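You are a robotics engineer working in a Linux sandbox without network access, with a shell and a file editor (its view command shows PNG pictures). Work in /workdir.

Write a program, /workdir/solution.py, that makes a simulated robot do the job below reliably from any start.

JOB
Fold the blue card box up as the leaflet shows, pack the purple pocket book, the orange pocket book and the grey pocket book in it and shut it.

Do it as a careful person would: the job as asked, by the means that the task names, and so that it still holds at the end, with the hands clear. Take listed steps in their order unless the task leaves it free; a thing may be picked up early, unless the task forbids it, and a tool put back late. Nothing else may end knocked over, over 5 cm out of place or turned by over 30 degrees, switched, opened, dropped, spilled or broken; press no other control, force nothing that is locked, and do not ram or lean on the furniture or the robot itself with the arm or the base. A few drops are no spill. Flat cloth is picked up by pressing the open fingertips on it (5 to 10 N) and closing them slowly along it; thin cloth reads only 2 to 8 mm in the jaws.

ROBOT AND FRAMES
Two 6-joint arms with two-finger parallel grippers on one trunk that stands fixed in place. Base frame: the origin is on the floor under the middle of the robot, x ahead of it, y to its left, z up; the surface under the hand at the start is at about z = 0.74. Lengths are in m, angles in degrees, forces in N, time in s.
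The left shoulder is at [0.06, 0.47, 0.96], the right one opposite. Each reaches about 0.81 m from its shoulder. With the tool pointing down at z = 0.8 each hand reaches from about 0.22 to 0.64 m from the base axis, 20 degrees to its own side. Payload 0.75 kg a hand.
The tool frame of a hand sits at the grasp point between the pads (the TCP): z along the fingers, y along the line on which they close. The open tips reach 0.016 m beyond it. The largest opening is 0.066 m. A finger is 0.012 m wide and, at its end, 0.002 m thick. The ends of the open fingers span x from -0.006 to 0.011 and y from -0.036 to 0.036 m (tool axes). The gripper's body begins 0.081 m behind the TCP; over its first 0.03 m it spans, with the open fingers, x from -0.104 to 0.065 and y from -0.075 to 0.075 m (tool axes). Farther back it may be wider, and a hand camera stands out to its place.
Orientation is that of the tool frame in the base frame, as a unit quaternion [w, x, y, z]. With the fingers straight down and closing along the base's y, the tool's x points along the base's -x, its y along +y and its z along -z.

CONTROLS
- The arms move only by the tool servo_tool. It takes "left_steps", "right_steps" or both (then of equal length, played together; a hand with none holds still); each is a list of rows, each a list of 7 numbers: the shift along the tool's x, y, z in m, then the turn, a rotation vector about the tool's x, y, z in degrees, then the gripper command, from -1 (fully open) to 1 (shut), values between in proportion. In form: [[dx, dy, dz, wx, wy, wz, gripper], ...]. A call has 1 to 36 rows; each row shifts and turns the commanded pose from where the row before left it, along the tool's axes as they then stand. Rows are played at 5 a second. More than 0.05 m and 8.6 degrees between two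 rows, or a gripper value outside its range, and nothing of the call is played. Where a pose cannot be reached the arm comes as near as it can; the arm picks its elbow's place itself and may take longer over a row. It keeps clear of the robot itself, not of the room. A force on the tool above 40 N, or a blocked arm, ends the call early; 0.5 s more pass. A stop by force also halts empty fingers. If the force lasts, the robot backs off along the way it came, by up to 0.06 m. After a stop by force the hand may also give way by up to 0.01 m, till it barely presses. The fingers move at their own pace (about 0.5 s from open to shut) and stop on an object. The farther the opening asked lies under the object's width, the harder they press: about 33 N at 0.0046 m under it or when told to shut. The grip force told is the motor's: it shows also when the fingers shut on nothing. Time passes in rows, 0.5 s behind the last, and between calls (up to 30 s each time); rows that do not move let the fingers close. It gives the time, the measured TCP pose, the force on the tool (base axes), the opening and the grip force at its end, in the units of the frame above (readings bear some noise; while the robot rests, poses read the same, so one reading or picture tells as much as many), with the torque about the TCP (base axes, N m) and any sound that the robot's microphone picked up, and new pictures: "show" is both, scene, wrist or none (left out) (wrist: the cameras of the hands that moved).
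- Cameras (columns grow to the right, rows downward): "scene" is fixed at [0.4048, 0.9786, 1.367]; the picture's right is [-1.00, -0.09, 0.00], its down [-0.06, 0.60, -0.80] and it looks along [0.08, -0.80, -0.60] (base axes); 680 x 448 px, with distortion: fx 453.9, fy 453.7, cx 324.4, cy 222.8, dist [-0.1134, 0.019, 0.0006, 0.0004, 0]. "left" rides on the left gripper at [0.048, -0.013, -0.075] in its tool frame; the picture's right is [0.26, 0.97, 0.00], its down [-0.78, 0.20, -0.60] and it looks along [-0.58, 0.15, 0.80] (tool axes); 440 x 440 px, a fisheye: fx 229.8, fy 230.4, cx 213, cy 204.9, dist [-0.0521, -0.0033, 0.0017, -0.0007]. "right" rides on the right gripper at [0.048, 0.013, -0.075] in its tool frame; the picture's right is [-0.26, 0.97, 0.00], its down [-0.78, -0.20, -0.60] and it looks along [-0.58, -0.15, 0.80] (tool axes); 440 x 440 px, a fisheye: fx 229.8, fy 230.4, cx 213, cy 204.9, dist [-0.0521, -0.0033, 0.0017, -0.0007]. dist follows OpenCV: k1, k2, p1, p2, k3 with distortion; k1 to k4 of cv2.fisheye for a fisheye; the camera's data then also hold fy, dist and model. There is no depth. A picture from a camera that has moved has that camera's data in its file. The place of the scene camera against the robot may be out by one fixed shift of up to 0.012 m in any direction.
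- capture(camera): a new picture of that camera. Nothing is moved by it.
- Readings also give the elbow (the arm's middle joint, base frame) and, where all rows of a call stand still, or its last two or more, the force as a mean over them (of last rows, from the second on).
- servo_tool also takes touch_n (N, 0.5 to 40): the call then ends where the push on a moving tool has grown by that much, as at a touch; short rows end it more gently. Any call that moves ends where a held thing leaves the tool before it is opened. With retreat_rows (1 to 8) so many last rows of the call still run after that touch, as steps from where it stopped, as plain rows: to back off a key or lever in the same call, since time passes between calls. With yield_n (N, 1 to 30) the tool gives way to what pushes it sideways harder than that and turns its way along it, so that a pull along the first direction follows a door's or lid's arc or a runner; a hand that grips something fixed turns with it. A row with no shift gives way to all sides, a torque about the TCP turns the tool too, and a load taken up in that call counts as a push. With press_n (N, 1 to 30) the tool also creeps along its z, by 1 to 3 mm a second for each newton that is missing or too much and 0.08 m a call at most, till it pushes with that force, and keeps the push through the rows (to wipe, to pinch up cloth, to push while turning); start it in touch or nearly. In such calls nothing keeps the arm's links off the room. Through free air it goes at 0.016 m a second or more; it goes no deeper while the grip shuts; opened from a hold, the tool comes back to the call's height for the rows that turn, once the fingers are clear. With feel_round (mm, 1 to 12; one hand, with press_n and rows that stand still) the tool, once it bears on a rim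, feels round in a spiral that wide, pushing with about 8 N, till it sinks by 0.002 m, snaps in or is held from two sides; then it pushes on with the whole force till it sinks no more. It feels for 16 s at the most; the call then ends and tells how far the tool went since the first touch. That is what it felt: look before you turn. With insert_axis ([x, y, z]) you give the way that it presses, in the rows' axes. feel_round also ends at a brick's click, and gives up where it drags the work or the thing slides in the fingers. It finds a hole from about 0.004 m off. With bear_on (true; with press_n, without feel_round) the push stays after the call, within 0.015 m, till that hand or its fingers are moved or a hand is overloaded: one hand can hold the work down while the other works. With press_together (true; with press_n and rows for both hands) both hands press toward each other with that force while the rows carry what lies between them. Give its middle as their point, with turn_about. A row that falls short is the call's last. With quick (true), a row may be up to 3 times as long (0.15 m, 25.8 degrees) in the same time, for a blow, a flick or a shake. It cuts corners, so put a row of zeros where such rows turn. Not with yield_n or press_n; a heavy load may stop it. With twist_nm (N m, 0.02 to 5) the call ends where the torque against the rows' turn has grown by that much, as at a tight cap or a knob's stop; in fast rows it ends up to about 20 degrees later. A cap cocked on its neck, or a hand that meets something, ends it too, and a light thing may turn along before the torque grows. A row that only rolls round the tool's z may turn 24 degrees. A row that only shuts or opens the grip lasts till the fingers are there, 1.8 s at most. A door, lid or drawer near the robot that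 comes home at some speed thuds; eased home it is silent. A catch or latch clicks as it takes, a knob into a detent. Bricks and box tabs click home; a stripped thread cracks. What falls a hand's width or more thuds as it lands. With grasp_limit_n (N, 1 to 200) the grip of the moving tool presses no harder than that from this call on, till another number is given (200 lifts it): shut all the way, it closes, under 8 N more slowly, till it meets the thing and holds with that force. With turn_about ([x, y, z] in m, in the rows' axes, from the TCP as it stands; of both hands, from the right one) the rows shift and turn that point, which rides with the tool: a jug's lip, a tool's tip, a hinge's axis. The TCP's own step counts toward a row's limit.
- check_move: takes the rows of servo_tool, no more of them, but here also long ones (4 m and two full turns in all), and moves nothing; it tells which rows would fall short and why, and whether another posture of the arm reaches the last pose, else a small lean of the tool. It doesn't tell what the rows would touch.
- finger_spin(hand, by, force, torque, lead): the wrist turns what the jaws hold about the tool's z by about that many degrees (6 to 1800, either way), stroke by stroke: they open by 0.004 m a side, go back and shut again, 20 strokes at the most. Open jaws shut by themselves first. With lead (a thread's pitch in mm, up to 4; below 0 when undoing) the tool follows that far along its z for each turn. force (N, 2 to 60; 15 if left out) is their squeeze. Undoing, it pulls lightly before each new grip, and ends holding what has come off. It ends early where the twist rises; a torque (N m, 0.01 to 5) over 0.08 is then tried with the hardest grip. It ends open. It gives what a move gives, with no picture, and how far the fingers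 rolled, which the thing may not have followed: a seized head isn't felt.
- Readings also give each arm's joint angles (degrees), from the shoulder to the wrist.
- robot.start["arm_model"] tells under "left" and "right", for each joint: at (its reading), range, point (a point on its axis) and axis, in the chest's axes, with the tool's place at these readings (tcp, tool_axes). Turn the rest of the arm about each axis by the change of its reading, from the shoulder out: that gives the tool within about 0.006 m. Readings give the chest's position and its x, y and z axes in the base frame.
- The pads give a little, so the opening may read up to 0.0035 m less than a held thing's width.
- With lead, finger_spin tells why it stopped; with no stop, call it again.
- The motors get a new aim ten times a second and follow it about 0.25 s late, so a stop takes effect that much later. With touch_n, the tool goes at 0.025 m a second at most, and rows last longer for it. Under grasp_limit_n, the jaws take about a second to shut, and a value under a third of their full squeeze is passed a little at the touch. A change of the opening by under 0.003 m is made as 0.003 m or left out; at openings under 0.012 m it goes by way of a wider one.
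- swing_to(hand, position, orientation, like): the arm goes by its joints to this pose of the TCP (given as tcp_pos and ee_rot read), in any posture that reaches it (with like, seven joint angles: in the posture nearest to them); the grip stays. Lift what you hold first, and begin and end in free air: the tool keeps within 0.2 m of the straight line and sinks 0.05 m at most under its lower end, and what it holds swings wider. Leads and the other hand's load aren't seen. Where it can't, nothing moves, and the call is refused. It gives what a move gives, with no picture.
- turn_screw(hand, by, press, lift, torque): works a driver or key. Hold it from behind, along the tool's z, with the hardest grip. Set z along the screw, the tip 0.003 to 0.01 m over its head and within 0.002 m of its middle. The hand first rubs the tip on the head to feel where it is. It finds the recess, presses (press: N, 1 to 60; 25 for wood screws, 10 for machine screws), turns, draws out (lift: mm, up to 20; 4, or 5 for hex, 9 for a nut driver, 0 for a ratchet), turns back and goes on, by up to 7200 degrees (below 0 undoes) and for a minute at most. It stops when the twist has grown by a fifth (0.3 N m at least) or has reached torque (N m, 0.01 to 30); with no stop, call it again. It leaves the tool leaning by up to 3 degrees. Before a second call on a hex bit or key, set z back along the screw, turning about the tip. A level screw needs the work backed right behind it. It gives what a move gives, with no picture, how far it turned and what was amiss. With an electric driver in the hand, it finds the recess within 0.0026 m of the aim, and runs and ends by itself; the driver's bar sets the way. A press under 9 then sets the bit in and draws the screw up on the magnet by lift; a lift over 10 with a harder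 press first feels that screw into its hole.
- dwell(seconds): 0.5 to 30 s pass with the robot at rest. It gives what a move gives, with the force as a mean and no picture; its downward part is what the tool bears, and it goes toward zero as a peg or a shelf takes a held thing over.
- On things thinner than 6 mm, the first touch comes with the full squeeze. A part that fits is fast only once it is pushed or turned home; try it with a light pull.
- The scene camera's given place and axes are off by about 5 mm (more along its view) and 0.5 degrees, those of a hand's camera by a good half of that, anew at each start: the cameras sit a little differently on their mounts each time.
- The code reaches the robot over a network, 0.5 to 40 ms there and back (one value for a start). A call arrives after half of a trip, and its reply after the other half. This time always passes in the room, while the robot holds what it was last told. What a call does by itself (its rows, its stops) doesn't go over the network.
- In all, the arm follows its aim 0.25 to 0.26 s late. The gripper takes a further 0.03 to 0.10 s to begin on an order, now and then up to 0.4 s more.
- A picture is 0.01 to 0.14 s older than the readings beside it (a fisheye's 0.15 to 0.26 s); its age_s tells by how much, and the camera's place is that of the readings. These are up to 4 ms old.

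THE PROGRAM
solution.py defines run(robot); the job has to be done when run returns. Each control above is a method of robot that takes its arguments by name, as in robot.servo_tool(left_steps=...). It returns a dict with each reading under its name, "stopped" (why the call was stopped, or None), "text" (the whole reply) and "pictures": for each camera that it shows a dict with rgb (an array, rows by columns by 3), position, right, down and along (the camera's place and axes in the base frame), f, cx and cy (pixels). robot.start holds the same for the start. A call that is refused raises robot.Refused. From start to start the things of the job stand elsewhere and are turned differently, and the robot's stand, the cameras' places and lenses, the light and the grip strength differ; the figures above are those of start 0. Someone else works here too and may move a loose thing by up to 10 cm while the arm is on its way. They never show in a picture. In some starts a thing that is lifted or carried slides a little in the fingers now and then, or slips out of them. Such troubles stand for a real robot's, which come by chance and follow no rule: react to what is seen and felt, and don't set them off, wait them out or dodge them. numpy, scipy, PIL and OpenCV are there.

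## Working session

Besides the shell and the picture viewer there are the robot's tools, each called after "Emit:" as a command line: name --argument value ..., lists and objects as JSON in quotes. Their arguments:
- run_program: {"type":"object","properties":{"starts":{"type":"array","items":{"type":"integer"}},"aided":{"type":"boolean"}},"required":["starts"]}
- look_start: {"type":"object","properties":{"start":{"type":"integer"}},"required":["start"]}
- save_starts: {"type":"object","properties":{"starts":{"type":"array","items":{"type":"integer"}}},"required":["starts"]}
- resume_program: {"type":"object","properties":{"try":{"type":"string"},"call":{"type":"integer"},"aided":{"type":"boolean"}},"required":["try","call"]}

Start 0 reads:
clock: 0.0
left_tcp_pos: [0.4352, 0.397, 1.0342]
left_ee_rot: [-0.007, 0.001, 1.0, 0.002]
left_contact_force: [1.0, -0.9, -0.8]
left_torque: [-0.05, -0.05, -0.01]
left_opening: 0.0659
left_grasp_force: 0.1
left_joint angles: [11.0, 5.1, 0.0, 88.7, 0.0, 87.1, 10.9]
left_elbow: [0.144, 0.4539, 1.2541]
right_tcp_pos: [0.2883, 0.0059, 1.0362]
right_ee_rot: [-0.003, -0.002, 1.0, -0.007]
right_contact_force: [0.6, -0.9, 0.6]
right_torque: [-0.03, 0.0, -0.01]
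right_opening: 0.0659
right_grasp_force: 0.1
right_joint angles: [64.4, 42.4, 0.0, 29.1, 0.0, 109.3, 64.1]
right_elbow: [0.166, -0.248, 1.141]
chest position: [0.0001, -0.0, 0.9602]
chest axes: [[1.0, -0.0003, 0.0], [0.0003, 1.0, 0.0], [0.0, 0.0, 1.0]]
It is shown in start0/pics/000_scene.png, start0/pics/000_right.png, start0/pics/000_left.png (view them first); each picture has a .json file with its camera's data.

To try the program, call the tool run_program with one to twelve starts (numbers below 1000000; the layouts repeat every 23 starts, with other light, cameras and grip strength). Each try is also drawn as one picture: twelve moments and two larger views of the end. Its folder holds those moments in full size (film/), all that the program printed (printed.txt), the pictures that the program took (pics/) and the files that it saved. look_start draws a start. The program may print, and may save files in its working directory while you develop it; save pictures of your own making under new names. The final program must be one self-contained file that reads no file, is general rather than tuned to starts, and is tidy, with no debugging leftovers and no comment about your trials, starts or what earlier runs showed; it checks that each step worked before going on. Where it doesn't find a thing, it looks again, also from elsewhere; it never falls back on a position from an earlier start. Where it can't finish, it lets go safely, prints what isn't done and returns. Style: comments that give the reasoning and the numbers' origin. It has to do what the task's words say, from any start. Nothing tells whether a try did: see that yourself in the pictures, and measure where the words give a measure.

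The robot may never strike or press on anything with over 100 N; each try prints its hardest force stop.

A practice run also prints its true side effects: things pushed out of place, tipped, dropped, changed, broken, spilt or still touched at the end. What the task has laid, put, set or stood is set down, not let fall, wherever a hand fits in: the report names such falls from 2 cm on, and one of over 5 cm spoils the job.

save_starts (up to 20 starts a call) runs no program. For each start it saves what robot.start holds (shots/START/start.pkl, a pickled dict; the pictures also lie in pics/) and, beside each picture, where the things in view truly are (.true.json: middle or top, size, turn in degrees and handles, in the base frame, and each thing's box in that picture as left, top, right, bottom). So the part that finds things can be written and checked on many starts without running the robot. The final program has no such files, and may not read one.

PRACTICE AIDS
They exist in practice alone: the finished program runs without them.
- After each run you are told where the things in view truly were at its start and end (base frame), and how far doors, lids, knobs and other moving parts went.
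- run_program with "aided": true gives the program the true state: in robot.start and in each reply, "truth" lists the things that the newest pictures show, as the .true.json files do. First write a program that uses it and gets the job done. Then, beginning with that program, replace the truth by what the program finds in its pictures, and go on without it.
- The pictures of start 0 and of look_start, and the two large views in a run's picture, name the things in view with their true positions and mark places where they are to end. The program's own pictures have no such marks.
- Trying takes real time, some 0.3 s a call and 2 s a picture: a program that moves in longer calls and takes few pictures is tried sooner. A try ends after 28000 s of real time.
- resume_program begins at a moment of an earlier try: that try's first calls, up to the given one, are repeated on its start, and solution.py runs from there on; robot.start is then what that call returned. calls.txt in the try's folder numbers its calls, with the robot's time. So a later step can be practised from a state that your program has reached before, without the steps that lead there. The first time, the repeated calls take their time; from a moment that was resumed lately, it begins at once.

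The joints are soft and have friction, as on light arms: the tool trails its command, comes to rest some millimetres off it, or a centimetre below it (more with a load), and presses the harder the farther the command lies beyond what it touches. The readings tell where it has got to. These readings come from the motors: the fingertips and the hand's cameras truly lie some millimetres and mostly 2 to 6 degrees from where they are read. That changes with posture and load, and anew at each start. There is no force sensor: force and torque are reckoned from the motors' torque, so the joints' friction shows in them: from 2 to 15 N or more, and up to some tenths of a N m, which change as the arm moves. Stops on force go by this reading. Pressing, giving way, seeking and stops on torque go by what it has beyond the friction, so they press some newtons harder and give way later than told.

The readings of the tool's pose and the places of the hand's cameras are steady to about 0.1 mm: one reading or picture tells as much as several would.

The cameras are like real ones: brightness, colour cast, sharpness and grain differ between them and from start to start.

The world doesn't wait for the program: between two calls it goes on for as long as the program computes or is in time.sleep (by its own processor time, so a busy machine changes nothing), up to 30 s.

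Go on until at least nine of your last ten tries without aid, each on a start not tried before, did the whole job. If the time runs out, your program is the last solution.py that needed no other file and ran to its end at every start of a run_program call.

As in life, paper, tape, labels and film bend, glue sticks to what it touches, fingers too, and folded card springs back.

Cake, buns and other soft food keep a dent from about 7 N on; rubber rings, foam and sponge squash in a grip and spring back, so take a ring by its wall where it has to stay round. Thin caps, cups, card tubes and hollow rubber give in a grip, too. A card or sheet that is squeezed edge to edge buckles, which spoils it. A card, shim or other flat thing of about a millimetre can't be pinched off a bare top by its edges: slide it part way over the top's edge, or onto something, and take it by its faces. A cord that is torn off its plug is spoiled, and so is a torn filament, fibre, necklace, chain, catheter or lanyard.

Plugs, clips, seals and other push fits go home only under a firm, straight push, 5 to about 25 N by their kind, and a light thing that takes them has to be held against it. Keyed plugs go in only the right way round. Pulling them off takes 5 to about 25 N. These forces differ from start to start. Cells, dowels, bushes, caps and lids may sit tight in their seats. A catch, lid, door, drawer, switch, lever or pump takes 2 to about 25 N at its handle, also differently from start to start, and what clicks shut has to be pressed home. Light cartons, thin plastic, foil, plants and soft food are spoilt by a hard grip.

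```bash
cd /workdir; ls -laR . | head -60; cat start0/pics/*.json; nproc; free -g
```

```text
.:
total 16
drwxr-xr-x  4 agent agent 4096 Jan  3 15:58 .
drwxr-xr-x 22 root  root  4096 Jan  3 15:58 ..
drwxr-xr-x  2 agent agent 4096 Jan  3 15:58 pics
drwxr-xr-x  3 agent agent 4096 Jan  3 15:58 start0

./pics:
total 8
drwxr-xr-x 2 agent agent 4096 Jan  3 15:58 .
drwxr-xr-x 4 agent agent 4096 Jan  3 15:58 ..

./start0:
total 12
drwxr-xr-x 3 agent agent 4096 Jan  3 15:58 .
drwxr-xr-x 4 agent agent 4096 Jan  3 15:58 ..
drwxr-xr-x 2 agent agent 4096 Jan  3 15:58 pics

./start0/pics:
total 1032
drwxr-xr-x 2 agent agent   4096 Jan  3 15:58 .
drwxr-xr-x 3 agent agent   4096 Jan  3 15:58 ..
-rw-r--r-- 1 agent agent    275 Jan  1  1970 000_left.json
-rw-r--r-- 1 agent agent 312172 Jan  1  1970 000_left.png
-rw-r--r-- 1 agent agent    277 Jan  1  1970 000_right.json
-rw-r--r-- 1 agent agent 276832 Jan  1  1970 000_right.png
-rw-r--r-- 1 agent agent    274 Jan  1  1970 000_scene.json
-rw-r--r-- 1 agent agent 440000 Jan  1  1970 000_scene.png
{"position": [0.3877, 0.3842, 1.1077], "right": [-0.2531, 0.9674, 0.0087], "down": [0.7859, 0.2003, 0.5851], "along": [0.5642, 0.1549, -0.811], "f": 229.8, "cx": 213.0, "cy": 204.9, "fy": 230.4, "dist": [-0.0521, -0.0033, 0.0017, -0.0007], "model": "fisheye", "age_s": 0.163}{"position": [0.2413, 0.0197, 1.1107], "right": [0.2525, 0.9675, -0.0155], "down": [0.781, -0.1943, 0.5936], "along": [0.5713, -0.1619, -0.8047], "f": 229.8, "cx": 213.0, "cy": 204.9, "fy": 230.4, "dist": [-0.0521, -0.0033, 0.0017, -0.0007], "model": "fisheye", "age_s": 0.231}{"position": [0.4048, 0.9786, 1.367], "right": [-0.9955, -0.0945, 0.0], "down": [-0.0566, 0.5963, -0.8008], "along": [0.0756, -0.7972, -0.599], "f": 453.9, "cx": 324.4, "cy": 222.8, "fy": 453.7, "dist": [-0.1134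, 0.019, 0.0006, 0.0004, 0], "model": "radial", "age_s": 0.056}2
               total        used        free      shared  buff/cache   available
Mem:               3           0           3           0           0           3
Swap:              0           0           0
```

View /workdir/start0/pics/000_scene.png

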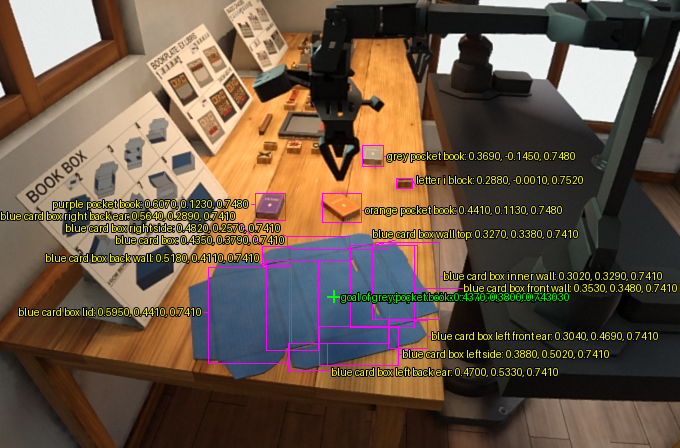

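View /workdir/start0/pics/000_right.png

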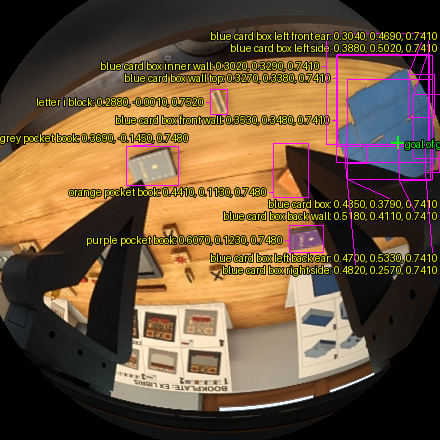

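View /workdir/start0/pics/000_left.png

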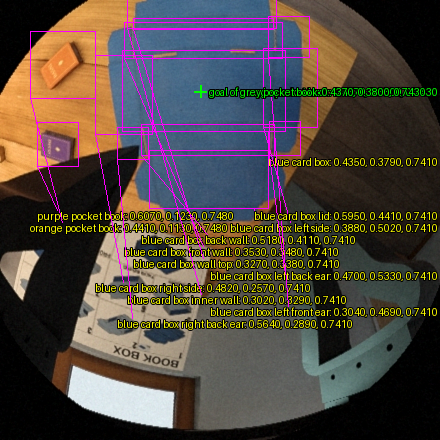

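Emit:
save_starts --starts '[0,1,2,3,4,5,6,7,8,9,10,11,12,13,14,15,16,17,18,19]'

```text
shots/0: start.pkl, pics/000_scene.true.json, pics/000_right.true.json, pics/000_left.true.json
shots/1: start.pkl, pics/000_scene.true.json, pics/000_right.true.json, pics/000_left.true.json
shots/2: start.pkl, pics/000_scene.true.json, pics/000_right.true.json, pics/000_left.true.json
shots/3: start.pkl, pics/000_scene.true.json, pics/000_right.true.json, pics/000_left.true.json
shots/4: start.pkl, pics/000_scene.true.json, pics/000_right.true.json, pics/000_left.true.json
shots/5: start.pkl, pics/000_scene.true.json, pics/000_right.true.json, pics/000_left.true.json
shots/6: start.pkl, pics/000_scene.true.json, pics/000_right.true.json, pics/000_left.true.json
shots/7: start.pkl, pics/000_scene.true.json, pics/000_right.true.json, pics/000_left.true.json
shots/8: start.pkl, pics/000_scene.true.json, pics/000_right.true.json, pics/000_left.true.json
shots/9: start.pkl, pics/000_scene.true.json, pics/000_right.true.json, pics/000_left.true.json
shots/10: start.pkl, pics/000_scene.true.json, pics/000_right.true.json, pics/000_left.true.json
shots/11: start.pkl, pics/000_scene.true.json, pics/000_right.true.json, pics/000_left.true.json
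shots/12: start.pkl, pics/000_scene.true.json, pics/000_right.true.json, pics/000_left.true.json
shots/13: start.pkl, pics/000_scene.true.json, pics/000_right.true.json, pics/000_left.true.json
shots/14: start.pkl, pics/000_scene.true.json, pics/000_right.true.json, pics/000_left.true.json
shots/15: start.pkl, pics/000_scene.true.json, pics/000_right.true.json, pics/000_left.true.json
shots/16: start.pkl, pics/000_scene.true.json, pics/000_right.true.json, pics/000_left.true.json
shots/17: start.pkl, pics/000_scene.true.json, pics/000_right.true.json, pics/000_left.true.json
shots/18: start.pkl, pics/000_scene.true.json, pics/000_right.true.json, pics/000_left.true.json
shots/19: start.pkl, pics/000_scene.true.json, pics/000_right.true.json, pics/000_left.true.json
```

Emit:
save_starts --starts '[20,21,22]'

```text
shots/20: start.pkl, pics/000_scene.true.json, pics/000_right.true.json, pics/000_left.true.json
shots/21: start.pkl, pics/000_scene.true.json, pics/000_right.true.json, pics/000_left.true.json
shots/22: start.pkl, pics/000_scene.true.json, pics/000_right.true.json, pics/000_left.true.json
```

```bash
cd /workdir; ls -R shots/0; cat shots/0/pics/000_scene.true.json; echo; python3 -c "
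import pickle
s=pickle.load(open('shots/0/start.pkl','rb'))
for k,v in s.items():
    if k=='pictures':
        for c,p in v.items(): print(c,{a:(b if a!='rgb' else b.shape) for a,b in p.items()})
    else: print(k,':',v)
"; python3 -V; pip list 2>/dev/null
```

```text
shots/0:
pics
start.pkl

shots/0/pics:
000_left.json
000_left.png
000_left.true.json
000_right.json
000_right.png
000_right.true.json
000_scene.json
000_scene.png
000_scene.true.json
{"time_s": 0.0, "things": [{"name": "blue card box", "centre": [0.435, 0.379, 0.741], "size": [0.213, 0.128, 0.003], "yaw": -69.0, "tilt": 0, "foot_top_z": [0.74, 0.743], "box": [291, 249, 389, 343]}, {"name": "purple pocket book", "centre": [0.607, 0.123, 0.748], "size": [0.054, 0.082, 0.017], "yaw": 177.0, "tilt": 0, "foot_top_z": [0.74, 0.757], "box": [255, 193, 285, 220]}, {"name": "blue card box inside", "top": [0.437, 0.38, 0.743], "size": [0.186, 0.091], "yaw": -69.0}, {"name": "orange pocket book", "centre": [0.441, 0.113, 0.748], "size": [0.054, 0.082, 0.017], "yaw": -138.0, "tilt": 0, "foot_top_z": [0.74, 0.757], "box": [322, 193, 361, 222]}, {"name": "grey pocket book", "centre": [0.369, -0.145, 0.748], "size": [0.054, 0.082, 0.017], "yaw": 179.0, "tilt": 0, "foot_top_z": [0.74, 0.757], "box": [362, 145, 383, 166]}, {"name": "letter i block", "centre": [0.288, -0.001, 0.752], "size": [0.014, 0.038, 0.023], "yaw": -83.0, "tilt": 0, "foot_top_z": [0.74, 0.763], "box": [396, 178, 412, 188]}, {"name": "blue card box back wall", "centre": [0.518, 0.411, 0.741], "moves": "turns", "axis": [0.36, -0.93, 0.0], "pivot": [0.495, 0.402, 0.741], "now": -0.0, "shut_open": [90.0, 0.0], "box": [266, 260, 318, 350]}, {"name": "blue card box front wall", "centre": [0.353, 0.348, 0.741], "moves": "turns", "axis": [-0.36, 0.93, 0.0],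 "pivot": [0.375, 0.357, 0.741], "now": -0.0, "shut_open": [90.0, 0.0], "box": [350, 245, 414, 327]}, {"name": "blue card box left side", "centre": [0.388, 0.502, 0.741], "moves": "turns", "axis": [0.93, 0.36, 0.0], "pivot": [0.397, 0.479, 0.741], "now": 0.0, "shut_open": [90.0, 0.0], "box": [319, 326, 398, 365]}, {"name": "blue card box wall top", "centre": [0.327, 0.338, 0.741], "moves": "turns", "axis": [-0.36, 0.93, 0.0], "pivot": [0.33, 0.339, 0.741], "now": -0.0, "shut_open": [90.0, 0.0], "box": [372, 245, 417, 319]}, {"name": "blue card box left back ear", "centre": [0.47, 0.533, 0.741], "handles": [[0.493, 0.531, 0.741]], "moves": "turns", "axis": [0.36, -0.93, 0.0], "pivot": [0.445, 0.524, 0.741], "now": 0.0, "shut_open": [90.0, 0.0], "box": [288, 343, 327, 370]}, {"name": "blue card box right side", "centre": [0.482, 0.257, 0.741], "moves": "turns", "axis": [-0.93, -0.36, 0.0], "pivot": [0.473, 0.28, 0.741], "now": 0.0, "shut_open": [90.0, 0.0], "box": [287, 236, 349, 260]}, {"name": "blue card box inner wall", "centre": [0.302, 0.329, 0.741], "handles": [[0.287, 0.323, 0.741]], "moves": "turns", "axis": [-0.36, 0.93, 0.0], "pivot": [0.324, 0.337, 0.741], "now": -0.0, "shut_open": [90.0, 0.0], "box": [375, 242, 439, 319]}, {"name": "blue card box left front ear", "centre": [0.304, 0.469, 0.741], "handles": [[0.287, 0.452, 0.741]], "moves": "turns", "axis": [-0.36, 0.93, 0.0], "pivot": [0.332, 0.48, 0.741], "now": -0.0, "shut_open": [90.0, 0.0], "box": [388, 320, 427, 348]}, {"name": "blue card box lid", "centre": [0.595, 0.441, 0.741], "moves": "turns", "axis": [0.36, -0.93, 0.0], "pivot": [0.54, 0.419, 0.741], "now": -0.0, "shut_open": [90.0, 0.0], "box": [208, 267, 289, 363]}, {"name": "blue card box right back ear", "centre": [0.564, 0.289, 0.741], "handles":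 [[0.581, 0.3, 0.741]], "moves": "turns", "axis": [0.36, -0.93, 0.0], "pivot": [0.539, 0.279, 0.741], "now": 0.0, "shut_open": [90.0, 0.0], "box": [262, 246, 291, 265]}]}
stopped : None
text : clock: 0.0
left_tcp_pos: [0.4352, 0.397, 1.0342]
left_ee_rot: [-0.007, 0.001, 1.0, 0.002]
left_contact_force: [1.0, -0.9, -0.8]
left_torque: [-0.05, -0.05, -0.01]
left_opening: 0.0659
left_grasp_force: 0.1
left_joint angles: [11.0, 5.1, 0.0, 88.7, 0.0, 87.1, 10.9]
left_elbow: [0.144, 0.4539, 1.2541]
right_tcp_pos: [0.2883, 0.0059, 1.0362]
right_ee_rot: [-0.003, -0.002, 1.0, -0.007]
right_contact_force: [0.6, -0.9, 0.6]
right_torque: [-0.03, 0.0, -0.01]
right_opening: 0.0659
right_grasp_force: 0.1
right_joint angles: [64.4, 42.4, 0.0, 29.1, 0.0, 109.3, 64.1]
right_elbow: [0.166, -0.248, 1.141]
chest position: [0.0001, -0.0, 0.9602]
chest axes: [[1.0, -0.0003, 0.0], [0.0003, 1.0, 0.0], [0.0, 0.0, 1.0]]
clock : 0.0
left_tcp_pos : [0.4352, 0.397, 1.0342]
left_ee_rot : [-0.007, 0.001, 1.0, 0.002]
left_contact_force : [1.0, -0.9, -0.8]
left_torque : [-0.05, -0.05, -0.01]
left_opening : 0.0659
left_grasp_force : 0.1
left_joint angles : [11.0, 5.1, 0.0, 88.7, 0.0, 87.1, 10.9]
left_elbow : [0.144, 0.4539, 1.2541]
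right_tcp_pos : [0.2883, 0.0059, 1.0362]
right_ee_rot : [-0.003, -0.002, 1.0, -0.007]
right_contact_force : [0.6, -0.9, 0.6]
right_torque : [-0.03, 0.0, -0.01]
right_opening : 0.0659
right_grasp_force : 0.1
right_joint angles : [64.4, 42.4, 0.0, 29.1, 0.0, 109.3, 64.1]
right_elbow : [0.166, -0.248, 1.141]
chest position : [0.0001, -0.0, 0.9602]
chest axes : [[1.0, -0.0003, 0.0], [0.0003, 1.0, 0.0], [0.0, 0.0, 1.0]]
scene {'position': array([0.4048, 0.9786, 1.367 ]), 'right': array([-0.9955, -0.0945,  0.    ]), 'down': array([-0.0566,  0.5963, -0.8008]), 'along': array([ 0.0756, -0.7972, -0.599 ]), 'f': 453.9, 'cx': 324.4, 'cy': 222.8, 'fy': 453.7, 'dist': array([-0.1134,  0.019 ,  0.0006,  0.0004,  0.    ]), 'model': 'radial', 'age_s': 0.056, 'rgb': (448, 680, 3)}
right {'position': array([0.2413, 0.0197, 1.1107]), 'right': array([ 0.2525,  0.9675, -0.0155]), 'down': array([ 0.781 , -0.1943,  0.5936]), 'along': array([ 0.5713, -0.1619, -0.8047]), 'f': 229.8, 'cx': 213.0, 'cy': 204.9, 'fy': 230.4, 'dist': array([-0.0521, -0.0033,  0.0017, -0.0007]), 'model': 'fisheye', 'age_s': 0.231, 'rgb': (440, 440, 3)}
left {'position': array([0.3877, 0.3842, 1.1077]), 'right': array([-0.2531,  0.9674,  0.0087]), 'down': array([0.7859, 0.2003, 0.5851]), 'along': array([ 0.5642,  0.1549, -0.811 ]), 'f': 229.8, 'cx': 213.0, 'cy': 204.9, 'fy': 230.4, 'dist': array([-0.0521, -0.0033,  0.0017, -0.0007]), 'model': 'fisheye', 'age_s': 0.163, 'rgb': (440, 440, 3)}
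arm_model : {'left': {'at': [11.03, 5.09, 0.0, 88.68, -0.04, 87.13, 10.86], 'range': [[-175.0, 175.0], [-104.0, 70.0], [0.0, 0.0], [2.0, 178.0], [-175.0, 175.0], [-105.0, 126.0], [-175.0, 175.0]], 'point': [[0.06, 0.47, -0.0481], [0.06, 0.47, 0.0], [0.06, 0.47, 0.0], [0.1443, 0.4536, 0.2935], [0.3402, 0.4154, 0.2804], [0.4381, 0.3963, 0.2738], [0.4365, 0.3967, 0.1691]], 'axis': [[0.0, 0.0, -1.0], [0.1914, 0.9815, 0.0], [0.0, 0.0, 0.0], [0.1914, 0.9815, 0.0], [-0.9794, 0.191, 0.0657], [0.1914, 0.9815, 0.0008], [0.0153, -0.0037, 0.9999]], 'slides': [False, False, False, False, False, False, False], 'tcp': [0.4352, 0.397, 0.0741], 'tool_axes': [[-0.9999, 0.0022, 0.0145], [0.0022, 1.0, 0.0037], [-0.0145, 0.0037, -0.9999]]}, 'right': {'at': [64.38, 42.44, 0.0, 29.14, -0.02, 109.34, 64.07], 'range': [[-175.0, 175.0], [-104.0, 70.0], [0.0, 0.0], [2.0, 178.0], [-175.0, 175.0], [-105.0, 126.0], [-175.0, 175.0]], 'point': [[0.06, -0.47, -0.048], [0.06, -0.47, 0.0], [0.06, -0.47, 0.0], [0.1666, -0.2478, 0.1812], [0.2486, -0.0767, 0.2444], [0.2896, 0.0088, 0.276], [0.2889, 0.0073, 0.1713]], 'axis': [[0.0, 0.0, 1.0], [-0.9017, 0.4324, 0.0], [0.0, 0.0, 0.0], [-0.9017, 0.4324, 0.0], [0.4103, 0.8555, 0.316], [-0.9016, 0.4325, -0.0003], [-0.0067, -0.0147, -0.9999]], 'slides': [False, False, False, False, False, False, False], 'tcp': [0.2884, 0.0059, 0.0763], 'tool_axes': [[-1.0, -0.0044, 0.006], [-0.0045, 0.9999, -0.0146], [-0.0059, -0.0146, -0.9999]]}}
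Python 3.13.15
```

```bash
cd /workdir; mkdir -p v; cat > sheet.py <<'E'
import sys
from PIL import Image
def sheet(files,out,cols,scale=1.0):
    ims=[Image.open(f).convert('RGB') for f in files]
    w=max(i.width for i in ims);h=max(i.height for i in ims)
    w=int(w*scale);h=int(h*scale)
    rows=(len(ims)+cols-1)//cols
    S=Image.new('RGB',(w*cols,h*rows))
    for k,i in enumerate(ims):
        S.paste(i.resize((int(i.width*scale),int(i.height*scale)),Image.LANCZOS),((k%cols)*w,(k//cols)*h))
    S.save(out)
if __name__=='__main__':
    sheet(sys.argv[4:],sys.argv[1],int(sys.argv[2]),float(sys.argv[3]))
E
python3 sheet.py v/a.png 3 1 $(for i in 0 1 2 3 4 5 6 7 8; do echo shots/$i/pics/000_scene.png; done)
python3 sheet.py v/b.png 1 2.5 shots/0/pics/000_scene.png
python3 - <<'E'
import json
for i in range(23):
    T={}
    for c in ['scene','left','right']:
        for t in json.load(open(f'shots/{i}/pics/000_{c}.true.json'))['things']: T[t['name']]=t
    b=T['blue card box']
    print(i,b['centre'],b['size'],b['yaw'],[ (n[:3],T[n]['centre'][:2],T[n]['yaw']) for n in T if 'pocket' in n],[T[n]['size'] for n in T if 'pocket' in n][0],[n for n in T if 'pocket' not in n and 'blue card' not in n])
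E
```

```text
0 [0.435, 0.379, 0.741] [0.213, 0.128, 0.003] -69.0 [('pur', [0.607, 0.123], 177.0), ('ora', [0.441, 0.113], -138.0), ('gre', [0.369, -0.145], 179.0)] [0.054, 0.082, 0.017] ['letter i block']
1 [0.404, 0.332, 0.741] [0.213, 0.128, 0.003] -99.0 [('pur', [0.639, 0.091], -102.0), ('ora', [0.553, -0.004], 118.0), ('gre', [0.328, -0.136], 23.0)] [0.054, 0.082, 0.017] ['letter i block']
2 [0.442, 0.254, 0.741] [0.213, 0.128, 0.003] -82.0 [('pur', [0.52, 0.003], 72.0), ('ora', [0.408, -0.166], 148.0), ('gre', [0.356, 0.0], -76.0)] [0.054, 0.082, 0.017] ['letter i block', 'letter r block']
3 [0.443, 0.251, 0.741] [0.213, 0.128, 0.003] -75.0 [('pur', [0.375, 0.045], 65.0), ('ora', [0.491, 0.015], 159.0), ('gre', [0.587, -0.202], 128.0)] [0.054, 0.082, 0.017] ['letter i block']
4 [0.367, 0.157, 0.741] [0.213, 0.128, 0.003] -74.0 [('pur', [0.413, -0.101], 72.0), ('ora', [0.335, -0.221], 152.0), ('gre', [0.337, -0.456], 105.0)] [0.054, 0.082, 0.017] ['letter i block']
5 [0.381, 0.414, 0.741] [0.213, 0.128, 0.003] -109.0 [('pur', [0.481, 0.163], -104.0), ('ora', [0.403, 0.043], 153.0), ('gre', [0.42, -0.129], 119.0)] [0.054, 0.082, 0.017] ['letter i block']
6 [0.373, 0.402, 0.741] [0.213, 0.128, 0.003] -73.0 [('pur', [0.421, 0.092], -57.0), ('ora', [0.274, 0.116], 25.0), ('gre', [0.387, -0.136], 162.0)] [0.054, 0.082, 0.017] ['letter i block']
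7 [0.369, 0.185, 0.741] [0.213, 0.128, 0.003] -92.0 [('pur', [0.474, -0.189], 77.0), ('ora', [0.512, -0.097], -109.0), ('gre', [0.293, -0.083], -123.0)] [0.054, 0.082, 0.017] ['letter i block']
8 [0.47, 0.047, 0.741] [0.213, 0.128, 0.003] 66.0 [('pur', [0.59, -0.184], 111.0), ('ora', [0.402, -0.191], 105.0), ('gre', [0.325, -0.317], 49.0)] [0.054, 0.082, 0.017] ['letter i block', 'letter r block', 'star block']
9 [0.41, 0.228, 0.741] [0.213, 0.128, 0.003] -70.0 [('pur', [0.328, -0.074], -123.0), ('ora', [0.619, -0.174], -118.0), ('gre', [0.451, -0.253], -32.0)] [0.054, 0.082, 0.017] []
10 [0.531, 0.305, 0.741] [0.213, 0.128, 0.003] 73.0 [('pur', [0.433, -0.047], 16.0), ('ora', [0.427, -0.205], 86.0), ('gre', [0.473, 0.087], 65.0)] [0.054, 0.082, 0.017] ['letter i block']
11 [0.353, 0.349, 0.741] [0.213, 0.128, 0.003] -107.0 [('pur', [0.349, 0.001], -69.0), ('ora', [0.529, 0.073], -164.0), ('gre', [0.424, -0.194], -90.0)] [0.054, 0.082, 0.017] ['letter i block']
12 [0.349, 0.143, 0.741] [0.213, 0.128, 0.003] -82.0 [('pur', [0.408, -0.211], 55.0), ('ora', [0.516, -0.07], 139.0), ('gre', [0.327, -0.466], -54.0)] [0.054, 0.082, 0.017] ['letter i block', 'letter r block']
13 [0.465, 0.32, 0.741] [0.213, 0.128, 0.003] -75.0 [('pur', [0.555, 0.058], 29.0), ('ora', [0.42, 0.05], 103.0), ('gre', [0.446, -0.092], 93.0)] [0.054, 0.082, 0.017] ['letter i block']
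14 [0.425, 0.301, 0.741] [0.213, 0.128, 0.003] 73.0 [('pur', [0.338, 0.038], 99.0), ('ora', [0.564, -0.091], -144.0), ('gre', [0.414, -0.266], 4.0)] [0.054, 0.082, 0.017] ['letter i block']
15 [0.377, 0.317, 0.741] [0.213, 0.128, 0.003] -68.0 [('pur', [0.536, -0.058], -52.0), ('ora', [0.344, -0.131], -32.0), ('gre', [0.377, 0.072], -61.0)] [0.054, 0.082, 0.017] ['letter i block', 'letter r block', 'star block']
16 [0.428, 0.298, 0.741] [0.213, 0.128, 0.003] -71.0 [('pur', [0.341, 0.031], 13.0), ('ora', [0.505, 0.063], -110.0), ('gre', [0.333, -0.239], -87.0)] [0.054, 0.082, 0.017] ['letter i block']
17 [0.417, 0.372, 0.741] [0.213, 0.128, 0.003] -91.0 [('pur', [0.361, 0.101], -139.0), ('ora', [0.441, -0.141], -100.0), ('gre', [0.461, 0.009], -170.0)] [0.054, 0.082, 0.017] ['letter i block']
18 [0.409, 0.296, 0.741] [0.213, 0.128, 0.003] -115.0 [('pur', [0.482, 0.013], 72.0), ('ora', [0.461, -0.087], -134.0), ('gre', [0.306, -0.133], -102.0)] [0.054, 0.082, 0.017] ['letter i block', 'letter r block']
19 [0.387, 0.118, 0.741] [0.213, 0.128, 0.003] -48.0 [('pur', [0.559, -0.207], -47.0), ('ora', [0.555, -0.081], -122.0), ('gre', [0.438, -0.147], -170.0)] [0.054, 0.082, 0.017] ['letter i block']
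20 [0.443, 0.271, 0.741] [0.213, 0.128, 0.003] -84.0 [('pur', [0.506, 0.022], 116.0), ('ora', [0.348, -0.025], 118.0), ('gre', [0.581, -0.19], 175.0)] [0.054, 0.082, 0.017] ['letter i block']
21 [0.499, 0.335, 0.741] [0.213, 0.128, 0.003] 107.0 [('pur', [0.458, -0.039], 88.0), ('ora', [0.578, 0.107], 177.0), ('gre', [0.358, -0.144], 144.0)] [0.054, 0.082, 0.017] []
22 [0.397, 0.185, 0.741] [0.213, 0.128, 0.003] -86.0 [('pur', [0.469, -0.091], -103.0), ('ora', [0.344, -0.14], 75.0), ('gre', [0.592, -0.212], -157.0)] [0.054, 0.082, 0.017] ['letter i block']
```

View /workdir/v/a.png

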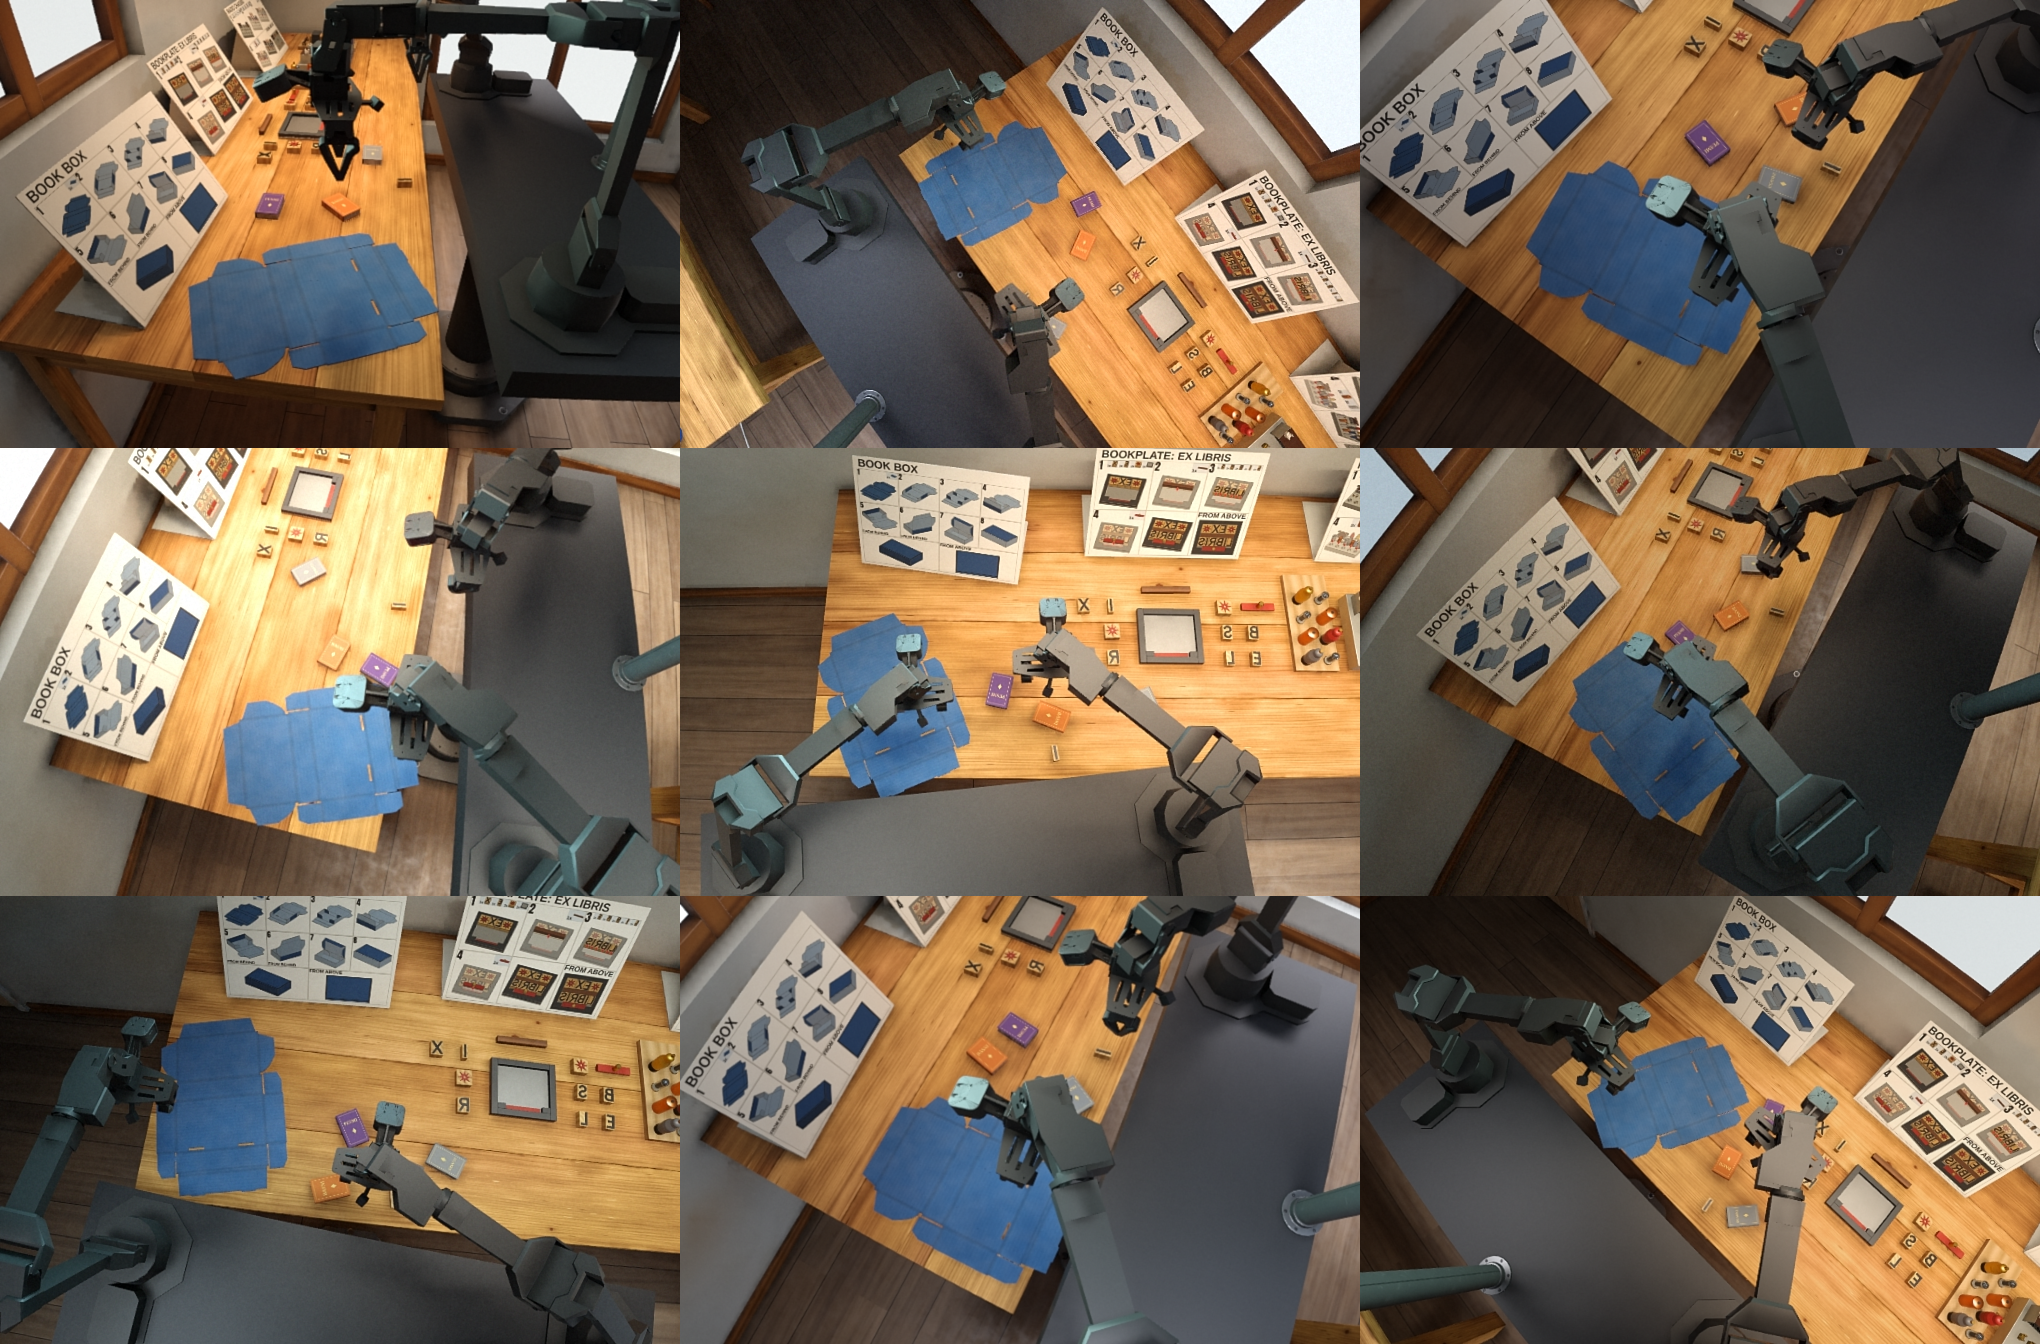

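View /workdir/v/b.png

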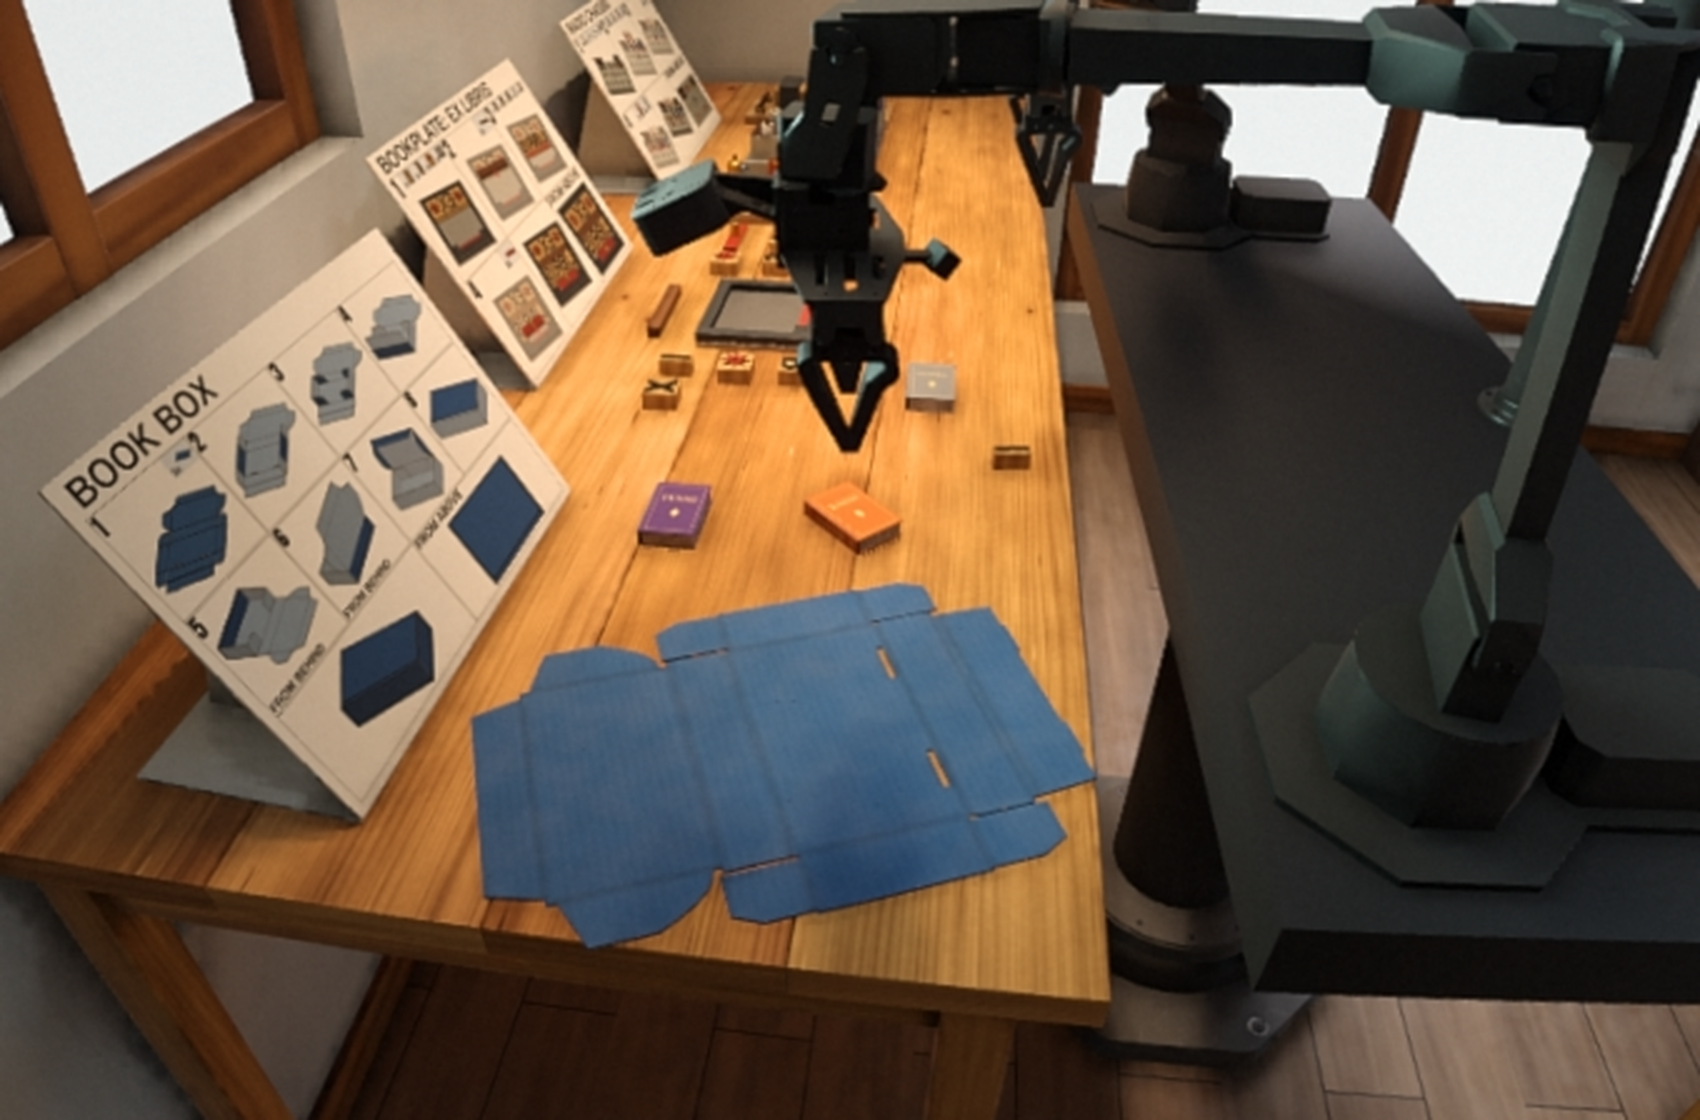

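```bash
cd /workdir; python3 sheet.py v/a.png 4 0.75 $(for i in 9 10 11 12 13 14 15 16 17 18 19 20 21 22; do echo shots/$i/pics/000_scene.png; done)
python3 - <<'E'
import json,pickle,numpy as np
names=set()
for i in range(23):
    T={}
    for c in ['scene','left','right']:
        for t in json.load(open(f'shots/{i}/pics/000_{c}.true.json'))['things']: T[t['name']]=t
    names|=set(T)
    b=T['blue card box']
    s=pickle.load(open(f'shots/{i}/start.pkl','rb'))
    c=np.array(b['centre']);l=np.array(T['blue card box lid']['centre']) if 'blue card box lid' in T else c
    print(i,c,np.round(np.degrees(np.arctan2(*(l-c)[1::-1]))),s['left_tcp_pos'],s['right_tcp_pos'],s['scene']['position'],s['scene']['f'],s['scene']['rgb'].shape,s['left']['f'],s['chest position'])
print(sorted(names))
E
```

```text
Traceback (most recent call last):
  File "<stdin>", line 11, in <module>
KeyError: 'scene'
```

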